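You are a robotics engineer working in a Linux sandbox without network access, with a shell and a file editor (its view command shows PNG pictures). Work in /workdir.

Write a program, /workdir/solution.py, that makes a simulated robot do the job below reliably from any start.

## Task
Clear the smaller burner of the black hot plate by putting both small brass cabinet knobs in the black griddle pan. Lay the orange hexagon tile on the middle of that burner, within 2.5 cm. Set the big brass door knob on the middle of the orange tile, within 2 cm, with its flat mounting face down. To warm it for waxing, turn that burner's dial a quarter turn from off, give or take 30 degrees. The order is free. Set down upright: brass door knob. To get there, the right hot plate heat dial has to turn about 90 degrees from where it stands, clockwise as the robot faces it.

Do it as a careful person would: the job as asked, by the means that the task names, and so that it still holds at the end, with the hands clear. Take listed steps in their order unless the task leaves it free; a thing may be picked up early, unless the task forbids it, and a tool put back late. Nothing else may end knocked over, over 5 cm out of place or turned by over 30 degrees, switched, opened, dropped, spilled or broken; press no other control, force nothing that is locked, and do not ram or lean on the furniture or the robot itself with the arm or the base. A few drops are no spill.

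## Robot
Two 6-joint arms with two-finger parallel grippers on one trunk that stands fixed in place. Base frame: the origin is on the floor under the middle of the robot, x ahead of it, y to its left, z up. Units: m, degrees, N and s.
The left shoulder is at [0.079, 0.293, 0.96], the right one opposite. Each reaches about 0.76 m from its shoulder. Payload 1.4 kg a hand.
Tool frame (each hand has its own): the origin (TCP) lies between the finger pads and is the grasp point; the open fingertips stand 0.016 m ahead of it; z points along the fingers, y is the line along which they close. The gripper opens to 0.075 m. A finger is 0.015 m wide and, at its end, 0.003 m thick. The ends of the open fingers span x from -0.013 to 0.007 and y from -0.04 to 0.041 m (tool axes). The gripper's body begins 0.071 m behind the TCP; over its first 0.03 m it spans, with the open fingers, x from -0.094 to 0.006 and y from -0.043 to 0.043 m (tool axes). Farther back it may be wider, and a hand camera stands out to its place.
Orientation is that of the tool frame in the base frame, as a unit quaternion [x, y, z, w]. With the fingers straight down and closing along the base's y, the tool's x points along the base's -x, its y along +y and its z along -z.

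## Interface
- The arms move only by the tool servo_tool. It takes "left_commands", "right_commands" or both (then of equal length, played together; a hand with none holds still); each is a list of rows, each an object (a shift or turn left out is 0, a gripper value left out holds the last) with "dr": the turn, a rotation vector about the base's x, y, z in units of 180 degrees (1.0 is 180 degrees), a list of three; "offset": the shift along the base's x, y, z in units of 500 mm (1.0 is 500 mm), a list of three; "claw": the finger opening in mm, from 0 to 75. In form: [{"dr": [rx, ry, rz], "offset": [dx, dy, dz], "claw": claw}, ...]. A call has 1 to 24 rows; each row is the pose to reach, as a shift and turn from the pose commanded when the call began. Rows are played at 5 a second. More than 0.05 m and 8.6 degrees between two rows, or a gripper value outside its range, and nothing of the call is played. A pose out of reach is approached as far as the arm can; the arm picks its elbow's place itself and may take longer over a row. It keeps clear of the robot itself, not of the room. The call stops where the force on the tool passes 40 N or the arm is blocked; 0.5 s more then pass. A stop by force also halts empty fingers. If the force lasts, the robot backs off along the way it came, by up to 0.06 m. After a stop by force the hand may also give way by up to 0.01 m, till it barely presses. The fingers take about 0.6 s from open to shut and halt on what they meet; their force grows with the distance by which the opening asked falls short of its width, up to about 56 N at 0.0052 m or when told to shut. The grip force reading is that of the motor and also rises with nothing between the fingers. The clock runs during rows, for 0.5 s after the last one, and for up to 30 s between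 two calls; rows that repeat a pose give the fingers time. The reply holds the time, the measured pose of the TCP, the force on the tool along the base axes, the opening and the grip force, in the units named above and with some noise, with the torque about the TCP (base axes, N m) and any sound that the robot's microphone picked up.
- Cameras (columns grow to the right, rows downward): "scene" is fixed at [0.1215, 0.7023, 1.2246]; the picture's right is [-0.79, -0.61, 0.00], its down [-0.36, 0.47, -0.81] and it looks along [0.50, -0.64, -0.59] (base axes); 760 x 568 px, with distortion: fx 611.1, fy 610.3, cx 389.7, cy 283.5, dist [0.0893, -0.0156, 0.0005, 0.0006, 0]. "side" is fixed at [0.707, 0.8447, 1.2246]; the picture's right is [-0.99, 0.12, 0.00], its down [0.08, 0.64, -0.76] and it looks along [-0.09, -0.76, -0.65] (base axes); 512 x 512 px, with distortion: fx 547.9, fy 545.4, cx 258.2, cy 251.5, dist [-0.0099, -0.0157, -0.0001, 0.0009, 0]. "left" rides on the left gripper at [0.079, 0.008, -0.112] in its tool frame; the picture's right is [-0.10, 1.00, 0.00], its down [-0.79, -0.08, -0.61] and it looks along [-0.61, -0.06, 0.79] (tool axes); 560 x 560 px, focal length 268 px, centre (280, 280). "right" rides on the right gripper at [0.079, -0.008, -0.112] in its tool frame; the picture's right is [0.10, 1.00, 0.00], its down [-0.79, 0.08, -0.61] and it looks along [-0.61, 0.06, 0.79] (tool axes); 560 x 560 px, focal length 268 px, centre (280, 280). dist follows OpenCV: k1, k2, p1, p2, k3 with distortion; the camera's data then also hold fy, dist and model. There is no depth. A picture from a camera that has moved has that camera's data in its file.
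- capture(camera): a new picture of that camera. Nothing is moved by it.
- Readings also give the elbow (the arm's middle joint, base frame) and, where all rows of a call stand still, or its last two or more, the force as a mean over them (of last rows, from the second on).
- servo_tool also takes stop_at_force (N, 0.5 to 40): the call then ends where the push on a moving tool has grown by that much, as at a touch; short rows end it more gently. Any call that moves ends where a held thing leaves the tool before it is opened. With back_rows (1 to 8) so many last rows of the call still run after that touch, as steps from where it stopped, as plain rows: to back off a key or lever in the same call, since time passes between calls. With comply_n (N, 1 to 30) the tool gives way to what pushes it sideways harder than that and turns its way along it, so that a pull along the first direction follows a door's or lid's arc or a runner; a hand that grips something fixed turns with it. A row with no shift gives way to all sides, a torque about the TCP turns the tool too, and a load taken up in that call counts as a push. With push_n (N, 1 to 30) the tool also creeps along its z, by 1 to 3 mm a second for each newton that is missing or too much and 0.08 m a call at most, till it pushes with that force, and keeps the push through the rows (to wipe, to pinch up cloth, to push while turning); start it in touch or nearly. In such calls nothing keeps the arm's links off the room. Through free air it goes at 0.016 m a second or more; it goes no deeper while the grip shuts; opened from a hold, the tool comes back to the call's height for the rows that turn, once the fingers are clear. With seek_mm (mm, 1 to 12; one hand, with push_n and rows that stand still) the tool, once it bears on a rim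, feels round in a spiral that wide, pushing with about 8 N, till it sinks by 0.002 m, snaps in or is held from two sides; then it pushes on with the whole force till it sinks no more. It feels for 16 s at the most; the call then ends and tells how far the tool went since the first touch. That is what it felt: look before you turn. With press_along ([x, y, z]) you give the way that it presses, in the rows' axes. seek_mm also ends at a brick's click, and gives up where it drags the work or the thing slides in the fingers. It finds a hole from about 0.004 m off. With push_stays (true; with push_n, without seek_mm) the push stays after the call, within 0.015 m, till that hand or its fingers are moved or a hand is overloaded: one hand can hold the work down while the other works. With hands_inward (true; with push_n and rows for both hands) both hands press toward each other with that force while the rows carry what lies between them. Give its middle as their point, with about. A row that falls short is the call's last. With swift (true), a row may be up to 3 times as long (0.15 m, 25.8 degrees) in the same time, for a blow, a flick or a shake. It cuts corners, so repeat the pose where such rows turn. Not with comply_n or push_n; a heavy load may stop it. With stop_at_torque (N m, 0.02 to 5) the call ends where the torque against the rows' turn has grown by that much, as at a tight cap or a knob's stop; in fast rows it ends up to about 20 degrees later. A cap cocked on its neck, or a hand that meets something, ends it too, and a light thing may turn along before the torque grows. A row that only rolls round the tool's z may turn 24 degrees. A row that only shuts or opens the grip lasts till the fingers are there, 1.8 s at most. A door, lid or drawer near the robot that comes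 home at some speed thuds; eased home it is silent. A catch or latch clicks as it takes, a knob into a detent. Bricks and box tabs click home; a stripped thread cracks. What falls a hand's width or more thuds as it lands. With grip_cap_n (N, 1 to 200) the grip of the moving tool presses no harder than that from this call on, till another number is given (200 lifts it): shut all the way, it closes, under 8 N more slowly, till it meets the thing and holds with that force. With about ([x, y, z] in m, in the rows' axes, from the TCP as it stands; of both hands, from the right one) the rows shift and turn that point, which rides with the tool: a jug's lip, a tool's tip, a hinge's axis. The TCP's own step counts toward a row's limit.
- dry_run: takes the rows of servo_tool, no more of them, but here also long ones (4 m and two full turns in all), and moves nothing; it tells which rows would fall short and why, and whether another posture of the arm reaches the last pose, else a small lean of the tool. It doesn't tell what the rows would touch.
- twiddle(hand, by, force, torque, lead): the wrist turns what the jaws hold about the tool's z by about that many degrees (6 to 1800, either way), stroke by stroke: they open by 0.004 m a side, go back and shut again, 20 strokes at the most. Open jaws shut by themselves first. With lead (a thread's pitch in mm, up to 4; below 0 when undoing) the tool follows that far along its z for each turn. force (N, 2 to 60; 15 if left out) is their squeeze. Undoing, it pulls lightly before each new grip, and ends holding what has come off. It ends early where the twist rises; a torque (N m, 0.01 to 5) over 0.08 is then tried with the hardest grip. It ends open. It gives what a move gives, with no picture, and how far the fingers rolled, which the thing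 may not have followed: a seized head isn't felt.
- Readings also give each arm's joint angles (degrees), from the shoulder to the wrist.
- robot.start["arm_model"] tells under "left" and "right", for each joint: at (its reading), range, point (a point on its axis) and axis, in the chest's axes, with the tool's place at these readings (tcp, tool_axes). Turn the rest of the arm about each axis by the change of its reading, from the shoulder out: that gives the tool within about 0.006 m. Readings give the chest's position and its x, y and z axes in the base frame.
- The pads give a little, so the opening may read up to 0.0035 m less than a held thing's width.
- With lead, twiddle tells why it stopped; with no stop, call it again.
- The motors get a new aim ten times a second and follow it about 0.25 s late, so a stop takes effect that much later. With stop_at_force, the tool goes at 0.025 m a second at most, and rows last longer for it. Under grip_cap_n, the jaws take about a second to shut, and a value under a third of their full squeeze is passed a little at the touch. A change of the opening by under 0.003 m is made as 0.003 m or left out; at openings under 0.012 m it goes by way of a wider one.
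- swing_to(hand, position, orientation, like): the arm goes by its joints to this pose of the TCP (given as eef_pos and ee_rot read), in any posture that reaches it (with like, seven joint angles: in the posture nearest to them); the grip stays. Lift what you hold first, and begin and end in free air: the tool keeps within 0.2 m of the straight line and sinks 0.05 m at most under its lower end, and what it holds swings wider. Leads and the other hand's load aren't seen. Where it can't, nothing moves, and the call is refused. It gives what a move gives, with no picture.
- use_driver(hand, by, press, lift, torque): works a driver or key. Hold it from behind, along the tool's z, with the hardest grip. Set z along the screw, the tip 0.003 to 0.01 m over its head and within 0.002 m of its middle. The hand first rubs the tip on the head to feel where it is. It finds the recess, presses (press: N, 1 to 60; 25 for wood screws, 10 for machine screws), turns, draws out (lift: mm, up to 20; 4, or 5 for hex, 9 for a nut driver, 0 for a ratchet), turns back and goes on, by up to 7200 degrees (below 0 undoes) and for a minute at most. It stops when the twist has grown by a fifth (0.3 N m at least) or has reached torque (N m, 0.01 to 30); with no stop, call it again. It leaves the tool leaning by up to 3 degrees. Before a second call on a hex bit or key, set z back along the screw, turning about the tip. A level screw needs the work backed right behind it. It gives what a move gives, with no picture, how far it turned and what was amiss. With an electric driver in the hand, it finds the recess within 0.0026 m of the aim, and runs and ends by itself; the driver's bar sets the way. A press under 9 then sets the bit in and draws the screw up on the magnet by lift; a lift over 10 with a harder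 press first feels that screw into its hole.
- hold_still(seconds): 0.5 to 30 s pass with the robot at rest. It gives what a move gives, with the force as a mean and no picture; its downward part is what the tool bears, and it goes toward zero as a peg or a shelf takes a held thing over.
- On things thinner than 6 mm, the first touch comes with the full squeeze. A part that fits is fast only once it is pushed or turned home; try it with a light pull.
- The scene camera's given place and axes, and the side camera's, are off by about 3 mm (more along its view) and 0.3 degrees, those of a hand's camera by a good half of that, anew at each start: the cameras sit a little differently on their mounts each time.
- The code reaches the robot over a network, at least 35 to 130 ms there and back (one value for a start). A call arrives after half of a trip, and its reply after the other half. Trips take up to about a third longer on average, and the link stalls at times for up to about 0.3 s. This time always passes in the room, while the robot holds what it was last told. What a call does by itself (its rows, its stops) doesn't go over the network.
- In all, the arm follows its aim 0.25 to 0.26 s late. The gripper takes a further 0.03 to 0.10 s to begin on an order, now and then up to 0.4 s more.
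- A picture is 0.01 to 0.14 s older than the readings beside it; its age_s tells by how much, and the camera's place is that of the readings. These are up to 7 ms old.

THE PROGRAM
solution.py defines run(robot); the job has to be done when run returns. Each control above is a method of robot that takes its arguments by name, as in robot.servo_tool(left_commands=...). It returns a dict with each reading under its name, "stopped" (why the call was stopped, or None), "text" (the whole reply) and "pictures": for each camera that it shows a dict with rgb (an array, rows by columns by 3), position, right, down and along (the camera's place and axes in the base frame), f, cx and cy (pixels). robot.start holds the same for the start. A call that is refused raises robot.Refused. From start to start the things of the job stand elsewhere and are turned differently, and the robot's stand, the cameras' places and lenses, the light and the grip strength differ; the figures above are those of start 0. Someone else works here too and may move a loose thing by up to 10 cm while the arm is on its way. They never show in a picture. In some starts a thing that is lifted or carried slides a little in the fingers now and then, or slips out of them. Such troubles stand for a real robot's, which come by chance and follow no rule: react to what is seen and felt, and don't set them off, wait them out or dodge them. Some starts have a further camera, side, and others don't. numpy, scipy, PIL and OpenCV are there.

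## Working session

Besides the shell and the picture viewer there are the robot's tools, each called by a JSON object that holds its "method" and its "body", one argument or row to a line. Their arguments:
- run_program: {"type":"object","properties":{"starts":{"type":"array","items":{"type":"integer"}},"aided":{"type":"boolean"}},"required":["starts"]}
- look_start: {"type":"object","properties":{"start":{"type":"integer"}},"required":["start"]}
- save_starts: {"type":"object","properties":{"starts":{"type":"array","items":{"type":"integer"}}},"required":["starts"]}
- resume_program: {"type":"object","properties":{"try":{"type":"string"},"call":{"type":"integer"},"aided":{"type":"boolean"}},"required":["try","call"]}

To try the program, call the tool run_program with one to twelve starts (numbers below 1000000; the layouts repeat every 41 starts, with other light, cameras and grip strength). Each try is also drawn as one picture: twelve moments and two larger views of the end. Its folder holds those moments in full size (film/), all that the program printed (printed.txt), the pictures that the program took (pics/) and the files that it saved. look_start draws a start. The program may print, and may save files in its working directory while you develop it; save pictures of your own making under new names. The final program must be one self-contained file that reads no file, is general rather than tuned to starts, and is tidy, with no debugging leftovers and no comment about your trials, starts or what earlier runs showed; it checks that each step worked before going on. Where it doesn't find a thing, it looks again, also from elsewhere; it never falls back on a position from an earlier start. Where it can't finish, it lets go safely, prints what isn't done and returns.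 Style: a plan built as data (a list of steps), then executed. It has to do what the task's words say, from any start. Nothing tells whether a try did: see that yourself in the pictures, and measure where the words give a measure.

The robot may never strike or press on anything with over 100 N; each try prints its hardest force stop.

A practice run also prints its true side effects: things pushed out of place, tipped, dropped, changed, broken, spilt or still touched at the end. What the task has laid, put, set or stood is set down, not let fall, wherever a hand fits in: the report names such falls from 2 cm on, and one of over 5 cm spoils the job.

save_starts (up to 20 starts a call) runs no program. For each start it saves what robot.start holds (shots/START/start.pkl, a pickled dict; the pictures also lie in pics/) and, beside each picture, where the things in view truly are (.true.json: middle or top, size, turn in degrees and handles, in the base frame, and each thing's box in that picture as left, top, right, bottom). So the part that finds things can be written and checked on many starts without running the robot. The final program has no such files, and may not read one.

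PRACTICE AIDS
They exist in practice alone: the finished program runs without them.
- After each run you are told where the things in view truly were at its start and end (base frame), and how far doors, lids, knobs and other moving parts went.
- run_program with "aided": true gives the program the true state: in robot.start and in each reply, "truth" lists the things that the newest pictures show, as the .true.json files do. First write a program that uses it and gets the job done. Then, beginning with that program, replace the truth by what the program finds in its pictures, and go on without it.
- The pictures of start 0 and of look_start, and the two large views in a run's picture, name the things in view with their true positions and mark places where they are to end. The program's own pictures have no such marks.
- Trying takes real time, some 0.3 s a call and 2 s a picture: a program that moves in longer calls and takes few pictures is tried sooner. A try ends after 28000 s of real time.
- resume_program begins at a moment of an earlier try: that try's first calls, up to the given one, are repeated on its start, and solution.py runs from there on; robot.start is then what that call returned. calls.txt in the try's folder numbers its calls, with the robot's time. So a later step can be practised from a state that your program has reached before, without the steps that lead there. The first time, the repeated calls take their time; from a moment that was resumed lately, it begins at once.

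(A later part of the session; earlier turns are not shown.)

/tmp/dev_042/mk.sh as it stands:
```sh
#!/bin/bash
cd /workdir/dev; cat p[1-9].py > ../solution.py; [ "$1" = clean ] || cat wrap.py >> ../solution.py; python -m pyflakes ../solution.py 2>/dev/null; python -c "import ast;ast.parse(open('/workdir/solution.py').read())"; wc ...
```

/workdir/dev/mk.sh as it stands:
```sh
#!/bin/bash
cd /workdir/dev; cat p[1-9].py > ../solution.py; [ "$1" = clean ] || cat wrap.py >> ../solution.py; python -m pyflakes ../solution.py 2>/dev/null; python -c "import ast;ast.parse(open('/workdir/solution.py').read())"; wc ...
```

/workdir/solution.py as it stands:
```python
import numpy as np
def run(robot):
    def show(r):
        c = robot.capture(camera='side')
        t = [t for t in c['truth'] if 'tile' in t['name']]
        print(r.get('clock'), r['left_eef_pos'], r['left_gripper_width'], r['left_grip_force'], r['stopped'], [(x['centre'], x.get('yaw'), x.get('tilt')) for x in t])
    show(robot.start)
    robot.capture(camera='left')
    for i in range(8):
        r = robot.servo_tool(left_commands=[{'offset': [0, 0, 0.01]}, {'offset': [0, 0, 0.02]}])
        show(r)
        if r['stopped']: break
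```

{"method": "resume_program", "body": {
  "try": "047_start39",
  "call": 100,
  "aided": true
}}

```text
start 39: the program ran to its end; ended at 246 s after 18 calls; force stops 0; side effects: hex tile is still touched; picture: runs/053_start39/film.png
truly, at the start (base frame, m): cabinet knob middle [0.54, 0.18, 0.527], turned 180.0 degrees; griddle pan middle [0.636, 0.367, 0.537], turned -30.0 degrees; cabinet knob middle [0.6, 0.2, 0.527], turned 180.0 degrees; hexagon floor tile middle [0.45, -0.07, 0.493], turned 180.0 degrees; right plate top [0.59, 0.165, 0.515], turned -90.0 degrees; brass door knob middle [0.556, -0.081, 0.472], turned 67.0 degrees; right hot plate heat dial middle [0.449, 0.165, 0.479], turned to 210.0 degrees (shut 210.0, open 0.0); soda cup middle [0.48, -0.325, 0.815], turned 180.0 degrees; finish nail box middle [0.45, -0.07, 0.465], turned 180.0 degrees; left hot plate heat dial middle [0.449, 0.415, 0.479], turned to 210.0 degrees (shut 210.0, open 0.0); takeout box middle [0.65, -0.36, 0.77], turned -90.0 degrees; hot plate middle [0.585, 0.29, 0.477], turned -90.0 degrees; microwave door middle [0.398, -0.464, 0.591], turned to 0.0 degrees (shut 0.0, open 100.0)
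truly, at the end (base frame, m): cabinet knob middle [0.581, 0.368, 0.532], turned -154.0 degrees; griddle pan middle [0.636, 0.367, 0.537], turned -30.0 degrees; cabinet knob middle [0.54, 0.404, 0.532], turned -156.0 degrees; hexagon floor tile middle [0.443, -0.089, 0.611], turned 179.0 degrees; right plate top [0.59, 0.165, 0.515], turned -90.0 degrees; brass door knob middle [0.556, -0.081, 0.472], turned 67.0 degrees; right hot plate heat dial middle [0.449, 0.165, 0.479], turned to 210.0 degrees (shut 210.0, open 0.0); finish nail box middle [0.45, -0.07, 0.465], turned 180.0 degrees; soda cup middle [0.48, -0.325, 0.815], turned 180.0 degrees; takeout box middle [0.52, -0.54, 0.76], turned -90.0 degrees; microwave door middle [0.398, -0.464, 0.591], turned to 0.0 degrees (shut 0.0, open 100.0); takeout box middle [0.65, -0.36, 0.77], turned -90.0 degrees; hot plate middle [0.585, 0.29, 0.477], turned -90.0 degrees
truly, parts that move: right hot plate heat dial turns from 210 (shut) to 0 (open) degrees: 210 at the start, 210 to 210 on the way, 210 at the end; left hot plate heat dial turns from 210 (shut) to 0 (open) degrees: 210 at the start, 210 to 210 on the way, 210 at the end; microwave door turns from 0 (shut) to 100 (open) degrees: 0 at the start, 0 to 0 on the way, 0 at the end
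237.4 [0.3948, -0.0824, 0.5459] 0.0063 50.4 None [([0.438, -0.08, 0.531], -171.0, 26)]
238.5 [0.394, -0.0816, 0.5535] 0.0104 0.2 None [([0.441, -0.086, 0.538], 179.0, 24)]
239.6 [0.3939, -0.0812, 0.5645] 0.0061 49.9 None [([0.441, -0.086, 0.547], 179.0, 25)]
240.7 [0.3939, -0.081, 0.5739] 0.0061 50.4 None [([0.441, -0.085, 0.556], 179.0, 25)]
241.8 [0.3942, -0.0812, 0.584] 0.0061 50.1 None [([0.441, -0.086, 0.566], 179.0, 25)]
242.8 [0.3944, -0.0806, 0.594] 0.0061 49.7 None [([0.44, -0.085, 0.576], 179.0, 26)]
243.9 [0.3964, -0.0825, 0.6057] 0.0061 50.3 None [([0.442, -0.088, 0.588], 179.0, 25)]
245.0 [0.3964, -0.0833, 0.6166] 0.0061 50.0 None [([0.443, -0.088, 0.6], 179.0, 25)]
246.1 [0.396, -0.0838, 0.6281] 0.0061 49.9 None [([0.443, -0.089, 0.611], 179.0, 25)]
```

```bash
cd /workdir/dev; ./mk.sh; export OMP_NUM_THREADS=1; (timeout 500 python t11.py "range(0,20)" > /tmp/a.txt 2>&1 & timeout 500 python t11.py "range(20,41)" > /tmp/b.txt 2>&1; wait); cat /tmp/a.txt /tmp/b.txt | sed -E 's/\|/\n   /g' | grep -E "^[0-9]|scoop|XXXX|Error" | awk '/^[0-9]/{printf "\n%s %s%s", $1,$2,$3} /scoop|XXXX|Error/{printf " %s", $0}' | cut -c1-150
```

```text
1956 ../solution.py

0 [0.640.015]    scoop R c0.3 h-22 p18 lay R c0.1 h29 p31 s0
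1 [0.5130.251]    scoop L c0.7 h-38 p27 lay L c0.2 h9 p31 s0
2 [0.59    scoop R c0.5 h-30 p21 lay R c0.1 h27 p31 s0
3 [0.640.115]    scoop L c0.9 h-30 p27 lay L c0.1 h-18 p31 s0
4 [0.59    scoop R c0.5 h-30 p21 lay R c0.1 h27 p31 s0
5 [0.640.015]    scoop R c0.3 h-22 p18 lay R c0.1 h29 p31 s0
6 [0.64    scoop R c0.5 h30 p21 lay R c0.1 h20 p31 s0
7 [0.640.015]    scoop R c0.3 h-22 p18 lay R c0.1 h29 p31 s0
8 [0.59    scoop R c0.4 h22 p21 lay R c0.1 h17 p31 s0
9 [0.540.115]    scoop L c0.2 h-83 p21 lay L c0.1 h-21 p31 s0
10 [0.590.015]    scoop R c0.3 h-22 p18 lay R c0.1 h31 p31 s0
11 [0.640.015]    scoop R c0.3 h-22 p18 lay R c0.1 h29 p31 s0
12 [0.590.165]    scoop L c1.1 h-30 p27 lay L c0.1 h-14 p31 s0
13 [0.590.065]    scoop R c0.4 h-15 p24 lay R c0.1 h35 p31 s0
14 [0.590.065]    scoop R c0.4 h-15 p24 lay R c0.1 h35 p31 s0
15 [0.590.015]    scoop R c0.3 h-22 p18 lay R c0.1 h31 p31 s0
16 [0.59    scoop R c0.5 h-30 p21 lay R c0.1 h27 p31 s0
17 [0.640.015]    scoop R c0.3 h-22 p18 lay R c0.1 h29 p31 s0
18 [0.64    scoop R c0.5 h-30 p18 lay R c0.1 h25 p31 s0
19 [0.640.015]    scoop R c0.3 h-22 p18 lay R c0.1 h29 p31 s0 AttributeError: 'Fake' object has no attribute 'servo_tool' AttributeError: 'Fake' objec
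```

```bash
cd /workdir/dev; ./mk.sh; wc -l ../solution.py; wc -l p*.py; cat p9.py
```

```text
1956 ../solution.py
1956 ../solution.py
   143 p1.py
   181 p2.py
    79 p3.py
   190 p4.py
   234 p5.py
   173 p6.py
   341 p7.py
   219 p8.py
   301 p9.py
     2 pm.py
    30 pv.py
    10 pv2.py
    18 pv3.py
     9 pv4.py
    11 pv5.py
    16 pv6.py
    12 pv7.py
    17 pv8.py
    26 pv9.py
  2012 total


# ---------------------------------------------------------------- the job

OVERHANG_SHARE = 0.68
PUSH_SINKS = (0.001, 0.004, -0.0015, 0.007)
QUARTER_TURN = 90
PLATE_PULL = 0.032


class Job(Worker):
    """The steps of the job, and the checks that tell whether they are done."""

    def __init__(self, robot):
        super().__init__(robot)
        self.nudges = 0
        self.vain_pushes = 0
        self.pushed_from = np.zeros(3)
        self.plate_drawn = 0.0
        self.dial = 0.0

    def in_pan(self, knob):
        return knob.seen() and flat_distance(knob.middle, self.site.pose("pan")[:3]) < PAN_FLOOR_RADIUS

    def knobs_in_pan(self):
        return sum(map(self.in_pan, self.knobs))

    def tile_on_burner(self):
        return self.tile.seen() and flat_distance(self.tile.middle, self.burner()) < BURNER_RADIUS

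    def tile_overhangs(self):
        return self.tile_on_burner() or self.tile.seen() and bool(self.scoops())

    def tile_centred(self):
        """The leeway grows toward the job's own when nudging does not help, or once the door knob stands on the tile."""
        leeway = np.interp(self.nudges + 5 * self.door_knob_on_tile(), [2, 6], [0.012, 0.025])
        return self.tile.seen() and flat_distance(self.tile.middle, self.burner()) < leeway

    def door_knob_on_tile(self, leeway=TILE_CORNER):
        knob = self.door_knob
        return knob.seen() and self.tile.seen() and knob.axes[2, 2] > 0.9 and flat_distance(knob.middle, self.tile.middle) < leeway

    def dial_turned(self):
        return abs(self.dial - QUARTER_TURN) < 15

    def ledges(self):
        """For each edge of what the tile lies on: the way inward, how far the tile stands out and how far it may."""
        solids = [solid for solid in self.supports(self.tile) if len(solid.half) == 2]
        solid = min(solids, key=lambda solid: abs(solid.top - self.tile.base()[2]))
        for inward, half in zip(level(solid.heading + 90 * np.arange(4)), 2 * solid.half):
            extent = -(tile_corners(self.tile.axes) @ inward).min()
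            yield inward, extent - half - (self.tile.middle - solid.centre) @ inward, OVERHANG_SHARE * extent

    def scoops(self):
        """The moves that could take the tile where it lies."""
        return possible(plan_scoop, [(arm, self.tile, inward, overhang, self.burner(), self.obstacles(self.tile))
                                     for inward, overhang, most in self.ledges() if overhang > most - 0.008 for arm in self.arms])

    def free_spots(self, thing):
        """Places for a thing's middle where it could stand for a while."""
        solids, obstacles = self.site.solids(), self.obstacles(thing)
        spots = self.site.point(grid(np.arange(-0.225, 0.06, 0.02), np.arange(-0.165, 0.14, 0.02), [0]))
        spots[:, 2] = support(obstacles, spots)
        spots = spots[np.isin(spots[:, 2], [solids[name].top for name in ("counter", "plate", "burner")])]
        spots = spots[even(obstacles, spots, thing.radius + 0.003)]
        return spots[::len(spots) // 20 + 1] + thing.height / 2 * Z

    def carry(self, thing, grasp, goals):
        """Set a round thing down at one of the goals or where the other arm can take it on; if far off, just nearer."""
        take, put, place = plan_carry(self.arms, grasp, thing.middle, goals, self.free_spots(thing), self.obstacles(thing))
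        arm = take.arm
        self.pinch(thing, grasp, take)
        by_its_edge = arm.opening() < 0.88 * 2 * thing.radius
        if take.cost > (0.5 if by_its_edge else 4):
            return self.drag(arm, thing, grasp)
        held = self.take(arm, thing, grasp, thing.middle + take.shift, thing.axes)
        tool = put.axes[2]
        self.travel(Move(arm, [place + 0.025 * Z - tool @ held[0]], [tool], grasp.opening))
        held = self.check_hold(arm, thing, held, [self.look(arm)])
        lowest = (thing.pieces @ (tool @ held[1]).T)[..., 2].min()
        down = place - (thing.height / 2 + lowest) * Z - tool @ held[0]
        arm.glide(down + 0.005 * Z, tool, step=0.005)
        arm.settle(down + 0.005 * Z, tool)
        arm.glide(down - 0.002 * Z, step=0.0015, load=0, learn=False)
        arm.grip(grasp.opening)
        self.cargo, thing.middle, thing.axes = None, place, np.eye(3)
        arm.glide(put.tcps[1] + down - put.tcps[2])
        arm.glide(put.tcps[0])

    def too_far(self, knob):
        """Whether the fingertips fall short of a knob on the hot plate, and drawing that nearer would help."""
        solids = self.site.solids()
        places = knob.middle - np.outer([0, PLATE_PULL], level(self.site.pose("plate")[3]))
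        here, nearer = np.min([ways_to_hold(arm, KNOB_GRASP, places, [solids["counter"]])[2].min((1, 2)) for arm in self.arms], axis=0)
        return here > max(nearer, 8) and nearer < BLOCKED and solids["plate"].rim_distance(knob.middle) < 0

    def move_knob(self):
        waiting = [knob for knob in self.knobs if not self.in_pan(knob)]
        knob = min(needed(*waiting), key=lambda knob: self.site.local(knob.middle)[0])
        if self.plate_drawn < PLATE_PULL / 2 and self.too_far(knob):
            return self.draw_plate()
        pan = self.site.pose("pan")[:3] + (PAN_FLOOR + knob.height / 2) * Z
        goals = [goal for goal in pan + np.r_[circle(0.035, count=8), circle(0.065, count=12)]
                 if all(flat_distance(goal, other.middle) > 0.05 for other in self.knobs if other.seen())]
        goals.sort(key=lambda goal: flat_distance(goal, knob.middle) + 2 * flat_distance(goal, pan))
        self.carry(knob, KNOB_GRASP, goals)

    def push(self, move):
        """Slide the tile with a planned push; if the last one did not move it, at another height.

        If a finger lands on something on its way down, the push goes just over that.
        """
        self.vain_pushes += flat_distance(self.tile.middle, self.pushed_from) < 0.006
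        move.tcps[1:4, 2] -= PUSH_SINKS[self.vain_pushes % len(PUSH_SINKS)]
        arm = move.arm
        self.travel(move)
        self.aim(self.tile, move)
        arm.glide(*move.pose(1))
        arm.settle(*move.pose(1))
        with suppress(Trouble):
            arm.glide(*move.pose(2), step=0.004, learn=False, stop_at_force=25)
        too_high = arm.pose()[0][2] - move.pose(2)[0][2]; print('too high', round(too_high * 1e3, 1))
        if too_high > 0.005:
            move.tcps[2:5, 2] += too_high + 0.001
            arm.glide(*move.pose(2), learn=False)
        self.pushed_from = self.tile.middle
        arm.glide(*move.pose(3), step=0.003, learn=False)
        self.tile.middle = self.tile.middle + move.slide
        arm.glide(*move.pose(4), step=0.005, learn=False)
        arm.glide(*move.pose(5))

    def draw_tile(self):
        """The tile is too wide for the fingers, so slide it out over the handiest edge of what it lies on."""
        tile, = needed(self.tile)
        ledges = [(self.arms, tile, inward, most - overhang, most, self.burner(), self.obstacles(tile))
                  for inward, overhang, most in self.ledges() if 0.004 < most - overhang < 0.5]
        self.push(cheapest(possible(plan_draw, ledges), "slide the tile over an edge"))

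    def lay_tile(self):
        """Pinch the tile by its faces where it overhangs, and lay it on the burner."""
        tile, = needed(self.tile)
        scoop = cheapest(self.scoops(), "get under the tile")
        arm = scoop.arm
        self.travel(scoop)
        self.aim(tile, scoop)
        arm.glide(*scoop.pose(1))
        arm.settle(*scoop.pose(1))
        arm.glide(*scoop.pose(2), step=0.004)
        arm.settle(*scoop.pose(2), limit=0.01, tries=2)
        arm.glide(*scoop.pose(3), step=0.002, learn=False)
        middle, axes = tilted(tile, scoop.axes[3])
        held = self.take(arm, tile, TILE_GRASP, middle + scoop.shift, axes, scoop.slide)
        self.travel(plan_lay(arm, scoop.axes[3], *held, self.burner(), self.obstacles()))
        held = self.check_hold(arm, tile, held, [self.look(arm)] + self.fixed_views())
        lay = plan_lay(arm, scoop.axes[3], *held, self.burner(), self.obstacles())
        self.travel(lay)
        arm.settle(*lay.pose(0))
        arm.glide(*lay.pose(1), step=0.004, learn=False)
        arm.glide(*lay.pose(2), step=0.004, claw=lay.opening, load=0, learn=False)
        self.cargo = None
        arm.glide(*lay.pose(3), step=0.004, learn=False)
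        arm.glide(*lay.pose(4))

    def centre_tile(self):
        """Nudge the tile toward the burner's middle with the shut fingers."""
        tile, = needed(self.tile)
        if self.door_knob_on_tile():
            return self.carry(self.door_knob, DOOR_KNOB_GRASP, self.free_spots(self.door_knob))
        self.nudges += 1
        miss = flat_distance(self.burner(), tile.middle)
        way, distance = level(heading_of(self.burner() - tile.middle)), min(miss - 0.003, 0.035)
        self.push(plan_nudge(self.arms, tile, way, distance, self.obstacles(tile)))

    def stand_door_knob(self):
        knob, tile = needed(self.door_knob, self.tile)
        self.carry(knob, DOOR_KNOB_GRASP, [tile.middle + (tile.height + knob.height) / 2 * Z])

    def dial_pose(self):
        return self.site.point(DIAL_FOOT), self.site.pose("plate")[3]

    def look_at_dial(self, arm):
        """Read the dial's angle with a hand's camera; an unclear picture leaves the reckoned angle."""
        view = self.look(arm)
        angle, clearness = read_dial(view, *self.dial_pose())
        if clearness > 0.45:
            self.dial += (angle - self.dial + 110) % 180 - 110

    def grip_dial(self, move):
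        arm, foot, reckoned = move.arm, self.dial_pose()[0], self.dial
        self.travel(move)
        self.look(arm)
        arm.glide(*move.pose(1))
        self.look_at_dial(arm)
        if abs(self.dial - reckoned) > 12:
            raise Trouble("the dial does not stand as reckoned")
        move.shift = self.dial_pose()[0] - foot
        arm.settle(*move.pose(1))
        arm.glide(*move.pose(2), step=0.004, learn=False)
        arm.grip(0, force=30)
        if not 0.004 < arm.opening() < DIAL_WIDTH + 0.006:
            raise Trouble("the fingers did not get hold of the dial")

    def draw_plate(self):
        """Ease the hot plate a little nearer by the dial, and find everything anew."""
        move, _ = plan_turn(self.arms, *self.dial_pose(), 0, self.obstacles())
        arm, way, burner = move.arm, -level(self.dial_pose()[1]), self.burner()
        self.grip_dial(move)
        arm.grip(0)
        start = arm.pose()[0]
        with suppress(Trouble):
            for _ in range(12):
                if (arm.pose()[0] - start) @ way < PLATE_PULL - self.plate_drawn:
                    arm.glide(arm.goal()[0] + 0.005 * way, step=0.002, learn=False)
            arm.glide(arm.pose()[0], learn=False)
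        arm.grip(move.opening)
        arm.glide(arm.goal()[0] + 0.04 * way, step=0.005, learn=False)
        arm.glide(arm.goal()[0] + 0.09 * Z)
        self.park(arm)
        self.survey(0)
        self.plate_drawn += flat_distance(self.burner(), burner)

    def turn_dial(self):
        """Turn the dial by what it lacks, or by half of that where the wrist can't do more."""
        move, stroke = plan_turn(self.arms, *self.dial_pose(), QUARTER_TURN - self.dial, self.obstacles())
        arm = move.arm
        self.grip_dial(move)
        arm.follow(arm.solve(*move.pose(np.s_[3:-1])), learn=False)
        self.dial += stroke
        arm.grip(move.opening)
        arm.glide(*move.pose(-1), step=0.005, learn=False)
        self.look_at_dial(arm)
        arm.glide(arm.goal()[0] + 0.04 * Z)


def needed(*things):
    """Those of the things whose place is known; a step can't go on without them."""
    for thing in things:
        if not thing.seen():
            raise Trouble(f"the {thing.name} is nowhere to be seen")
    return things


@dataclass(frozen=True)
class Step:
    aim: str
    done: callable
    action: callable
    tries: int


PLAN = [
    Step("one cabinet knob in the pan", lambda job: job.knobs_in_pan() > 0, Job.move_knob, 8),
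    Step("both cabinet knobs in the pan", lambda job: job.knobs_in_pan() > 1, Job.move_knob, 8),
    Step("the tile drawn over an edge", Job.tile_overhangs, Job.draw_tile, 8),
    Step("the tile on the burner", Job.tile_on_burner, Job.lay_tile, 5),
    Step("the tile on the burner's middle", Job.tile_centred, Job.centre_tile, 7),
    Step("the door knob upright on the tile's middle", lambda job: job.door_knob_on_tile(0.013), Job.stand_door_knob, 10),
    Step("the dial a quarter turn from off", Job.dial_turned, Job.turn_dial, 6),
]


def attempt(action, job, *details):
    """Run an action; if it goes wrong, say so and leave the hand empty and clear."""
    try:
        action(job, *details)
        return True
    except Trouble as trouble:
        print(f"Trouble: {trouble}")
    try:
        job.let_go()
    except Trouble as trouble:
        print(f"Trouble while letting go: {trouble}")
    return False


def finish(job):
    if job.working:
        job.park(job.working)
    job.observe(job.fixed_views())


def run(robot):
    """Work on the first step of the plan that is not done, look at the result, and so on till all are done."""
    job = Job(robot)
    tries_left = {step: step.tries for step in PLAN}
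    if any(attempt(Job.survey, job, aside) for aside in (0, 30, -30)):
        went_well = True
        while True:
            attempt(Job.look_around, job, not went_well)
            if all(step.done(job) for step in PLAN):
                attempt(finish, job)
            step = next((step for step in PLAN if not step.done(job)), None)
            if step is None or not tries_left[step]:
                break
            tries_left[step] -= 1
            print(f"Next: {step.aim}")
            went_well = attempt(step.action, job)
    if job.working:
        attempt(finish, job)
    undone = [step.aim for step in PLAN if not step.done(job)]
    print("Not done: " + "; ".join(undone) if undone else "The job is done.")
```

```bash
cd /workdir/dev; cat mk.sh; cat wrap.py; cat p8.py
```

```text
#!/bin/bash
cd /workdir/dev; cat p[1-9].py > ../solution.py; [ "$1" = clean ] || cat wrap.py >> ../solution.py; python -m pyflakes ../solution.py 2>/dev/null; python -c "import ast;ast.parse(open('/workdir/solution.py').read())"; wc -l ../solution.py


# ---- dev logging
import time as _time
np.set_printoptions(precision=1, suppress=True, linewidth=220)
_T = {}
_NAMES = {"tile": "hexagon floor tile", "door knob": "brass door knob", "first cabinet knob": "cabinet knob", "second cabinet knob": "cabinet knob"}
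class _Proxy:
    def __init__(s, r): s._r = r; s.start = r.start; s.Refused = r.Refused; s.n = 0; s.eat(r.start); s.mend()
    def mend(s):
        if 'scene' in s.start.get('pictures', {}) and 'left' in s.start['pictures']: return
        P = {}
        for c in ('side', 'scene'):
            with suppress(s.Refused): P[c] = s.capture(camera=c)['pictures'][c]
        s.start = dict(s.start, pictures=dict(reversed(P.items())))
    def eat(s, reply):
        seen = {}
        for t in reply.get('truth') or []: seen.setdefault(t['name'], []).append(t)
        for k, v in seen.items():
            if k in ('hexagon floor tile', 'brass door knob', 'cabinet knob', 'finish nail box', 'griddle pan', 'hot plate'):
                for t in v:
                    if not any(np.linalg.norm(np.subtract(t['centre'], o['centre'])) < .0025 for o in _T.get(k, [])):
                        print('      [%d] TRUE' % s.n, k, t['centre'], t.get('yaw'), t.get('tilt'))
            _T[k] = v if len(v) >= len(_T.get(k, [])) else v + [max(_T[k], key=lambda o: np.linalg.norm(np.subtract(o['centre'], v[0]['centre'])))]
    def capture(s, **k): r = s._r.capture(**k); s.n += 1; s.eat(r); return r
    def servo_tool(s, **k):
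        r = s._r.servo_tool(**k); s.n += 1
        odd = [l for l in r['text'].splitlines() if not l.startswith(('clock', 'left_', 'right_', 'chest', 'left joints allow', 'right joints allow', 'stops so far'))]
        if odd:
            side = 'left' if 'left_commands' in k else 'right'
            print('      [%d] TEXT' % s.n, ' | '.join(odd)[:400], r[side + '_joint angles'], r[side + '_eef_pos'])
        return r
    def __getattr__(s, name):
        f = getattr(s._r, name)
        def g(**k):
            r = f(**k); s.n += 1; print('      [%d] %s' % (s.n, name), ' | '.join(l for l in r['text'].splitlines() if not l.startswith(('clock', 'left_', 'right_', 'chest')))[:400]); return r
        return g
def _err(job, thing, middle=None):
    middle = thing.middle if middle is None else middle
    if middle is None: return 'LOST'
    if _NAMES[thing.name] not in _T: return str(job.site.local(middle) * 1e3)
    c = _T['right plate'][0]; R = turn(2, c['yaw'] + 90); loc = [(np.array(t['centre']) - [*c['top'][:2], .44]) @ R for t in _T[_NAMES[thing.name]]]
    e = job.site.local(middle) - loc
    return 'e' + str(e[np.linalg.norm(e, axis=1).argmin()] * 1e3)
def _hook(cls, name, after):
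    f = getattr(cls, name)
    def g(*a, **k):
        r = f(*a, **k); after(r, *a, **k); return r
    setattr(cls, name, g)
def _p(*a): print('   [%d]' % _P.n, *a)
def _desc(m):
    R = m.axes[-1]; return '%s c%.1f h%d p%d i%d' % (m.arm.side, m.cost, round(heading_of(R[:, 2])), round(-np.degrees(np.arcsin(R[2, 2]))), m.index)
def _box(j):
    if not j.box or 'finish nail box' not in _T: return ''
    c = _T['right plate'][0]; b = _T['finish nail box'][0]; e = j.site.local(j.box.centre) - (np.array(b['centre']) - c['top']) @ turn(2, c['yaw'] + 90)
    return 'box %s %d' % (e[:2] * 1e3, (j.box.heading - b['yaw'] + 90) % 180 - 90)
_hook(Worker, 'observe', lambda r, j, v: _p('observe', ' '.join(x.camera[:2] for x in v), ' '.join(t.name[:4] + ' ' + _err(j, t) for t in j.things), _box(j)))
_hook(Worker, 'aim', lambda r, j, t, m: _p('aim', t.name, _err(j, t), 'shift', m.shift * 1e3, 'off', m.arm.offset))
_hook(Worker, 'travel', lambda r, j, m: _p('travel', _desc(m), 'err', (m.arm.pose()[0] - m.tcps[0]) * 1e3))
_hook(Worker, 'take', lambda r, j, a, t, *x: _p('took', t.name, r[0] * 1e3, 'w', a.opening(), 'err', (a.pose()[0] - a.goal()[0]) * 1e3))
def _held(r, j, a, t, h, v):
    tcp, tool = a.pose(); _p('held', h[0] * 1e3, '->', r[0] * 1e3, 'turn', spin_between(h[1], r[1]), 'before', _err(j, t, tcp + tool @ h[0]), 'after', _err(j, t, tcp + tool @ r[0]), 'w', a.opening())
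_hook(Worker, 'check_hold', _held)
_hook(Worker, 'drag', lambda r, j, a, t, g: _p('dragged', t.name, _err(j, t)))
_hook(Arm, 'settle', lambda r, a, *x, **k: _p('settle', r * 1e3, 'sag', a.sag))
_hook(Arm, 'grip', lambda r, a, *x, **k: _p('grip', np.array(x) * [1e3, 1][:len(x)], a.opening(), 'err', (a.pose()[0] - a.goal()[0]) * 1e3, 'F', a.reading('contact_force')))
_hook(Site, 'survey', lambda r, s, *x: _p('survey', r, s.values[[0, 1, 2]] * 1e3, s.values[3].round(1), 'pan', s.local(s.pose('pan')[:3])[:2] * 1e3, 'corner', s.local(s.pose('counter')[:3])[:2] * 1e3, s.values[21:27], s.values[27:33]))
import pickle as _pk
_U = []
def _upd(r, s, v, afresh=False):
    if r < .3 or afresh: _p('update %.2f' % r, afresh, s.arms[v.camera].offset)
    a = s.arms[v.camera]; k = SLOTS[v.camera]
    _U.append(dict(n=_P.n, side=v.camera, r=r, q=v.joints, off=a.offset.copy(), cov=s.spread[np.ix_(k, k)], sense=a.sense.copy(), load=a.load, values=s.values.copy(), replies={x: {k: w for k, w in b.reply.items() if k not in ('pictures', 'truth', 'arm_model')} for x, b in s.arms.items()})); _pk.dump(_U, open('upd.pkl', 'wb'))
    im = cv2.resize((255 * (v.rgb / 255.) ** .6 * (.6 + .4 * v.free[..., None])).astype(np.uint8), None, fx=1.5, fy=1.5, interpolation=cv2.INTER_CUBIC)
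    P = s.tracer([v])(v, s.values[None])[0, :, :2]
    for u in P[v.sample(v.free, P) > 0]: cv2.circle(im, tuple(((u + .5) * 1.5).astype(int)), 1, (0, 255, 0), -1)
    cv2.imwrite('v%03d.jpg' % _P.n, im[::-1, ::-1, ::-1])
_hook(Site, 'update', _upd)
_pr = plan_route
def plan_route(arm, goal, balls, solids):
    r = _pr(arm, goal, balls, solids); c = balls[len(hand_balls(0)):]
    if (c[:, 3] == .003).all():
        R = np.r_[[arm.sent()], r]; t, a = forward(arm.base, np.concatenate([np.linspace(x, y, 6)[:-1] for x, y in zip(R, R[1:])] + [R[-1:]]))
        P = t[:, None] + c[:, :3] @ np.swapaxes(a, 1, 2); _p('route', len(r), 'over', np.round((P[..., 2].min(1) - support(solids, P.mean(1))) * 1e3).astype(int), 'z', np.round((P[..., 2].min(1) - .44) * 1e3).astype(int))
    return r
_rd = read_dial
def read_dial(*a):
    r = _rd(*a); t = _T.get('right hot plate heat dial'); _p('dial', np.array(r) * [1, 100], t and round(210 - t[0]['now'], 1)); return r
_run = run
def run(robot):
    global _P
    _P = _Proxy(robot); t0 = _time.process_time(); _run(_P); print('cpu', round(_time.process_time() - t0))
_run1 = run
def run(robot):
    _run1(robot); print(' ' * 2500)


# ---------------------------------------------------------------- keeping track and getting about

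SURE = 0.5
LIGHT_SQUEEZE = 6.5
WATCHED = {"left": [-0.06, 0.08, 0.06], "right": [-0.08, -0.12, 0.04]}


class Worker:
    """The two arms and what they know: they look, keep track of the things and get from place to place."""

    def __init__(self, robot):
        self.robot = robot
        self.arms = [Arm(robot, side) for side in SIDES]
        self.site = Site(robot, {arm.side: arm for arm in self.arms})
        self.things = make_things()
        self.tile, self.door_knob, *self.knobs = self.things
        self.box = None
        self.working = None
        self.cargo = None

    def burner(self):
        return self.site.point(BURNER_TOP * Z)

    def obstacles(self, *ignored):
        loose = [thing.solid() for thing in self.things if thing.seen() and thing not in ignored]
        return [*self.site.solids().values(), *loose, *filter(None, [self.box])]

    def supports(self, thing):
        """What a thing may rest on."""
        solids = self.site.solids()
        tile = self.tile.solid() if self.tile.seen() and thing is not self.tile else None
        return [solids[name] for name in ("counter", "plate", "ring", "burner", "pan")] + list(filter(None, [self.box, tile]))

    def look(self, arm, afresh=False):
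        """A picture from a hand's camera, which also corrects that arm's joint offsets."""
        view = self.site.view(arm.side)
        self.site.update(view, afresh)
        return view

    def fixed_views(self):
        return [self.site.view(camera) for camera in self.site.fixed]

    def survey(self, aside):
        """Find the work place from where the hands are, then more exactly from a good lookout for each of them."""
        site, fixed = self.site, self.fixed_views()
        if not site.survey(fixed, [site.view(side) for side in SIDES]):
            for arm in self.arms:
                arm.swing(PARKED + arm.offset)
            fixed = self.fixed_views()
            site.survey(fixed, [site.view(side) for side in SIDES])
        self.working, hands = self.arms[0], []
        for arm in self.arms[::-1]:
            self.go_to_lookout(arm, WATCHED[arm.side], aside)
            hands.append(site.view(arm.side))
        if not site.survey(fixed, hands):
            raise Trouble("the hot plate was not found")
        self.observe(hands + fixed)

    def go_to_lookout(self, arm, point, aside=0):
        """Bring a hand's camera over a point in the hot plate's frame, or draw the arm in where it can't get there."""
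        moves = possible(plan_lookout, [(arm, self.site.point(point), self.obstacles(), aside)])
        self.travel(moves[0] if moves else self.parking(arm))

    def confirm(self, thing, views):
        """Check a thing where it was last seen and follow it if it shows close by. A hidden one is taken to be there."""
        supports = self.supports(thing)
        middle = np.r_[thing.middle[:2], support(supports, thing.middle) + thing.rise(thing.axes)]
        for view in views:
            thing.screen(view, self.obstacles(thing))
        views = [view for view in views if thing.overlap(view, middle, thing.axes)[2] > 0.4 * thing.area(view, middle)]
        if views:
            pose, _ = thing.fit_resting(views, middle, thing.axes)
            if thing.share(views, *pose) < SURE or support(supports, pose[0]) != support(supports, middle):
                return False
            self.note(thing, pose, views)
        return True

    def note(self, thing, pose, views):
        """Take a thing's pose as seen, and with the tile's that of the box, as long as it lies on that."""
        thing.middle, thing.axes = pose
        if thing is self.tile and abs(thing.base()[2] - self.site.pose("plate")[2] - BOX_HEIGHT) < 0.004:
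            self.box = find_box(thing, views, self.box)

    def observe(self, views):
        """Confirm each thing where it was, or else search the pictures for it."""
        for thing in self.things:
            if thing.seen() and self.confirm(thing, views):
                thing.erase(views)
            else:
                thing.middle = None
        for thing in self.things:
            if not thing.seen():
                heights = [self.site.pose("plate")[2] + BOX_HEIGHT] if thing is self.tile else []
                pose, share = find(thing, views, self.supports(thing), heights)
                if share > SURE:
                    self.note(thing, pose, views)
                    thing.erase(views)

    def look_around(self, afresh):
        """Look at all things, after a mishap afresh from a good lookout. While one is missing, look from elsewhere."""
        arm = self.working
        if arm:
            if afresh:
                self.go_to_lookout(arm, WATCHED[arm.side])
            self.observe([self.look(arm, afresh)] + self.fixed_views())
        lookouts = [(arm, point, aside) for aside in (0, 45, -45) for arm in self.arms
                    for point in ([-0.05, 0.1, 0.06], [-0.05, -0.2, 0.0])]
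        for arm, point, aside in lookouts:
            if all(thing.seen() for thing in self.things):
                return
            self.go_to_lookout(arm, point, aside)
            self.observe([self.look(arm)] + self.fixed_views())

    def travel(self, move):
        """Go to the first pose of a move, with the other arm out of the way."""
        arm = move.arm
        if self.working not in (None, arm):
            self.park(self.working)
        self.working = arm
        balls = np.r_[hand_balls(arm.opening()), hand_balls(move.opening) if self.cargo is None else self.cargo]
        route = plan_route(arm, arm.solve(*move.pose(0)), balls, self.obstacles())
        arm.swing(*route, claw=move.opening if self.cargo is None else None)

    def parking(self, arm):
        watched = self.site.point(grid([-0.16, -0.08, 0.0], [-0.28, -0.2, -0.1, 0.0, 0.1, 0.24], [0.06]))
        eyes = [self.robot.start["pictures"][camera]["position"] for camera in self.site.fixed]
        return plan_park(arm, watched, eyes, self.obstacles())

    def park(self, arm):
        self.travel(self.parking(arm))
        self.working = None

    def aim(self, thing, move):
        """Check with the hand's camera that a thing is still there, and shift the move by what the hand is off."""
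        view = self.look(move.arm)
        for other in self.things:
            if other.seen() and other.colour == thing.colour and other.radius > thing.radius:
                other.erase([view])
        thing.screen(view, self.obstacles(thing))
        across = square_to(thing.middle - view.eye)
        (middle, axes), _ = thing.fit([view], lambda values: (thing.middle + values @ across, thing.axes), [0.001, 0.001])
        resting, _ = thing.fit_resting([view], thing.middle, thing.axes)
        if (thing.share([view], middle, axes) < SURE or np.linalg.norm(middle - thing.middle) > 0.01
                or flat_distance(resting[0], thing.middle) > 0.025):
            raise Trouble(f"the {thing.name} is no longer where it was")
        move.shift = middle - thing.middle

    def pinch(self, thing, grasp, move):
        """Go to a round thing and close on it lightly and by small steps, so that the fingers don't knock it away."""
        arm = move.arm
        self.travel(move)
        self.aim(thing, move)
        arm.glide(*move.pose(1))
        self.aim(thing, move)
        arm.glide(*move.pose(2), step=0.005)
        for opening in np.arange(2 * thing.radius + 0.006, grasp.width[0] - 0.005, -0.004):
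            if opening > 2 * thing.radius:
                arm.settle(*move.pose(2))
            arm.grip(opening, LIGHT_SQUEEZE)
            if arm.opening() > opening + 0.003:
                return
        raise Trouble(f"the fingers did not meet the {thing.name}")

    def drag(self, arm, thing, grasp):
        """Draw a thing that the fingertips barely reach a little nearer, and let go of it."""
        move = plan_drag(arm, thing, grasp.opening, self.obstacles(thing))
        arm.glide(*move.pose(0), step=0.002, load=grasp.weight)
        arm.glide(*move.pose(1), step=0.002, load=0, learn=False)
        thing.middle = thing.middle + move.slide
        arm.grip(grasp.opening)
        arm.glide(*move.pose(2))
        arm.glide(*move.pose(3))

    def take(self, arm, thing, grasp, middle, axes, slide=0.0):
        """Shut the fingers on a thing that is in this pose and lift it. Returns its pose in the tool's axes."""
        arm.grip(0, grasp.squeeze)
        if not grasp.width[0] < arm.opening() < grasp.width[1]:
            raise Trouble(f"the fingers did not get hold of the {thing.name}")
        tcp, tool = arm.pose()
        held = (middle - tcp) @ tool * [1, 0, 1], tool.T @ axes
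        corners = held[0] + thing.pieces.reshape(-1, 3) @ held[1].T
        self.cargo, thing.middle = np.c_[corners, np.full(len(corners), 0.003)], None
        arm.glide(arm.goal()[0] + LIFT * Z + slide, step=0.004, load=grasp.weight)
        return held

    def check_hold(self, arm, thing, held, views):
        """Make sure that a thing is still held, and see how it now sits in the fingers."""
        if arm.opening() < 0.003:
            raise Trouble(f"the {thing.name} has slipped out of the fingers")
        tcp, tool = arm.pose()

        def pose_of(values):
            swung = tool @ turn(1, values[2])
            return tcp + tool @ [values[0], 0, values[1]] + swung @ held[0], swung @ held[1]

        (middle, axes), _ = thing.fit(views, pose_of, [0.001, 0.001, 2.0])
        if thing.share(views, middle, axes) < SURE:
            return held
        return (middle - tcp) @ tool, tool.T @ axes

    def let_go(self):
        """Set down whatever the working hand holds, open it and draw it back."""
        arm, cargo, self.cargo = self.working, self.cargo, None
        if arm is None:
            return
        tcp, axes = arm.pose()
        if arm.opening() > 0.003:
            if cargo is not None:
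                points = tcp + cargo[:, :3] @ axes.T
                gap = (points[:, 2] - support(self.obstacles(), points)).min()
                arm.glide(tcp - np.clip(gap, 0, 0.2) * Z, step=0.004, load=0, learn=False)
            arm.grip(min(arm.opening() + 0.02, 0.075))
        arm.load = 0
        tcp, axes = arm.goal()
        if cargo is not None or clearance(arm.base, arm.joints(), hand_balls(arm.opening()), self.obstacles()) < 0.03:
            arm.glide(tcp - 0.04 * axes[:, 2] + 0.005 * Z, learn=False)
            arm.glide(arm.goal()[0] + 0.06 * Z)
```

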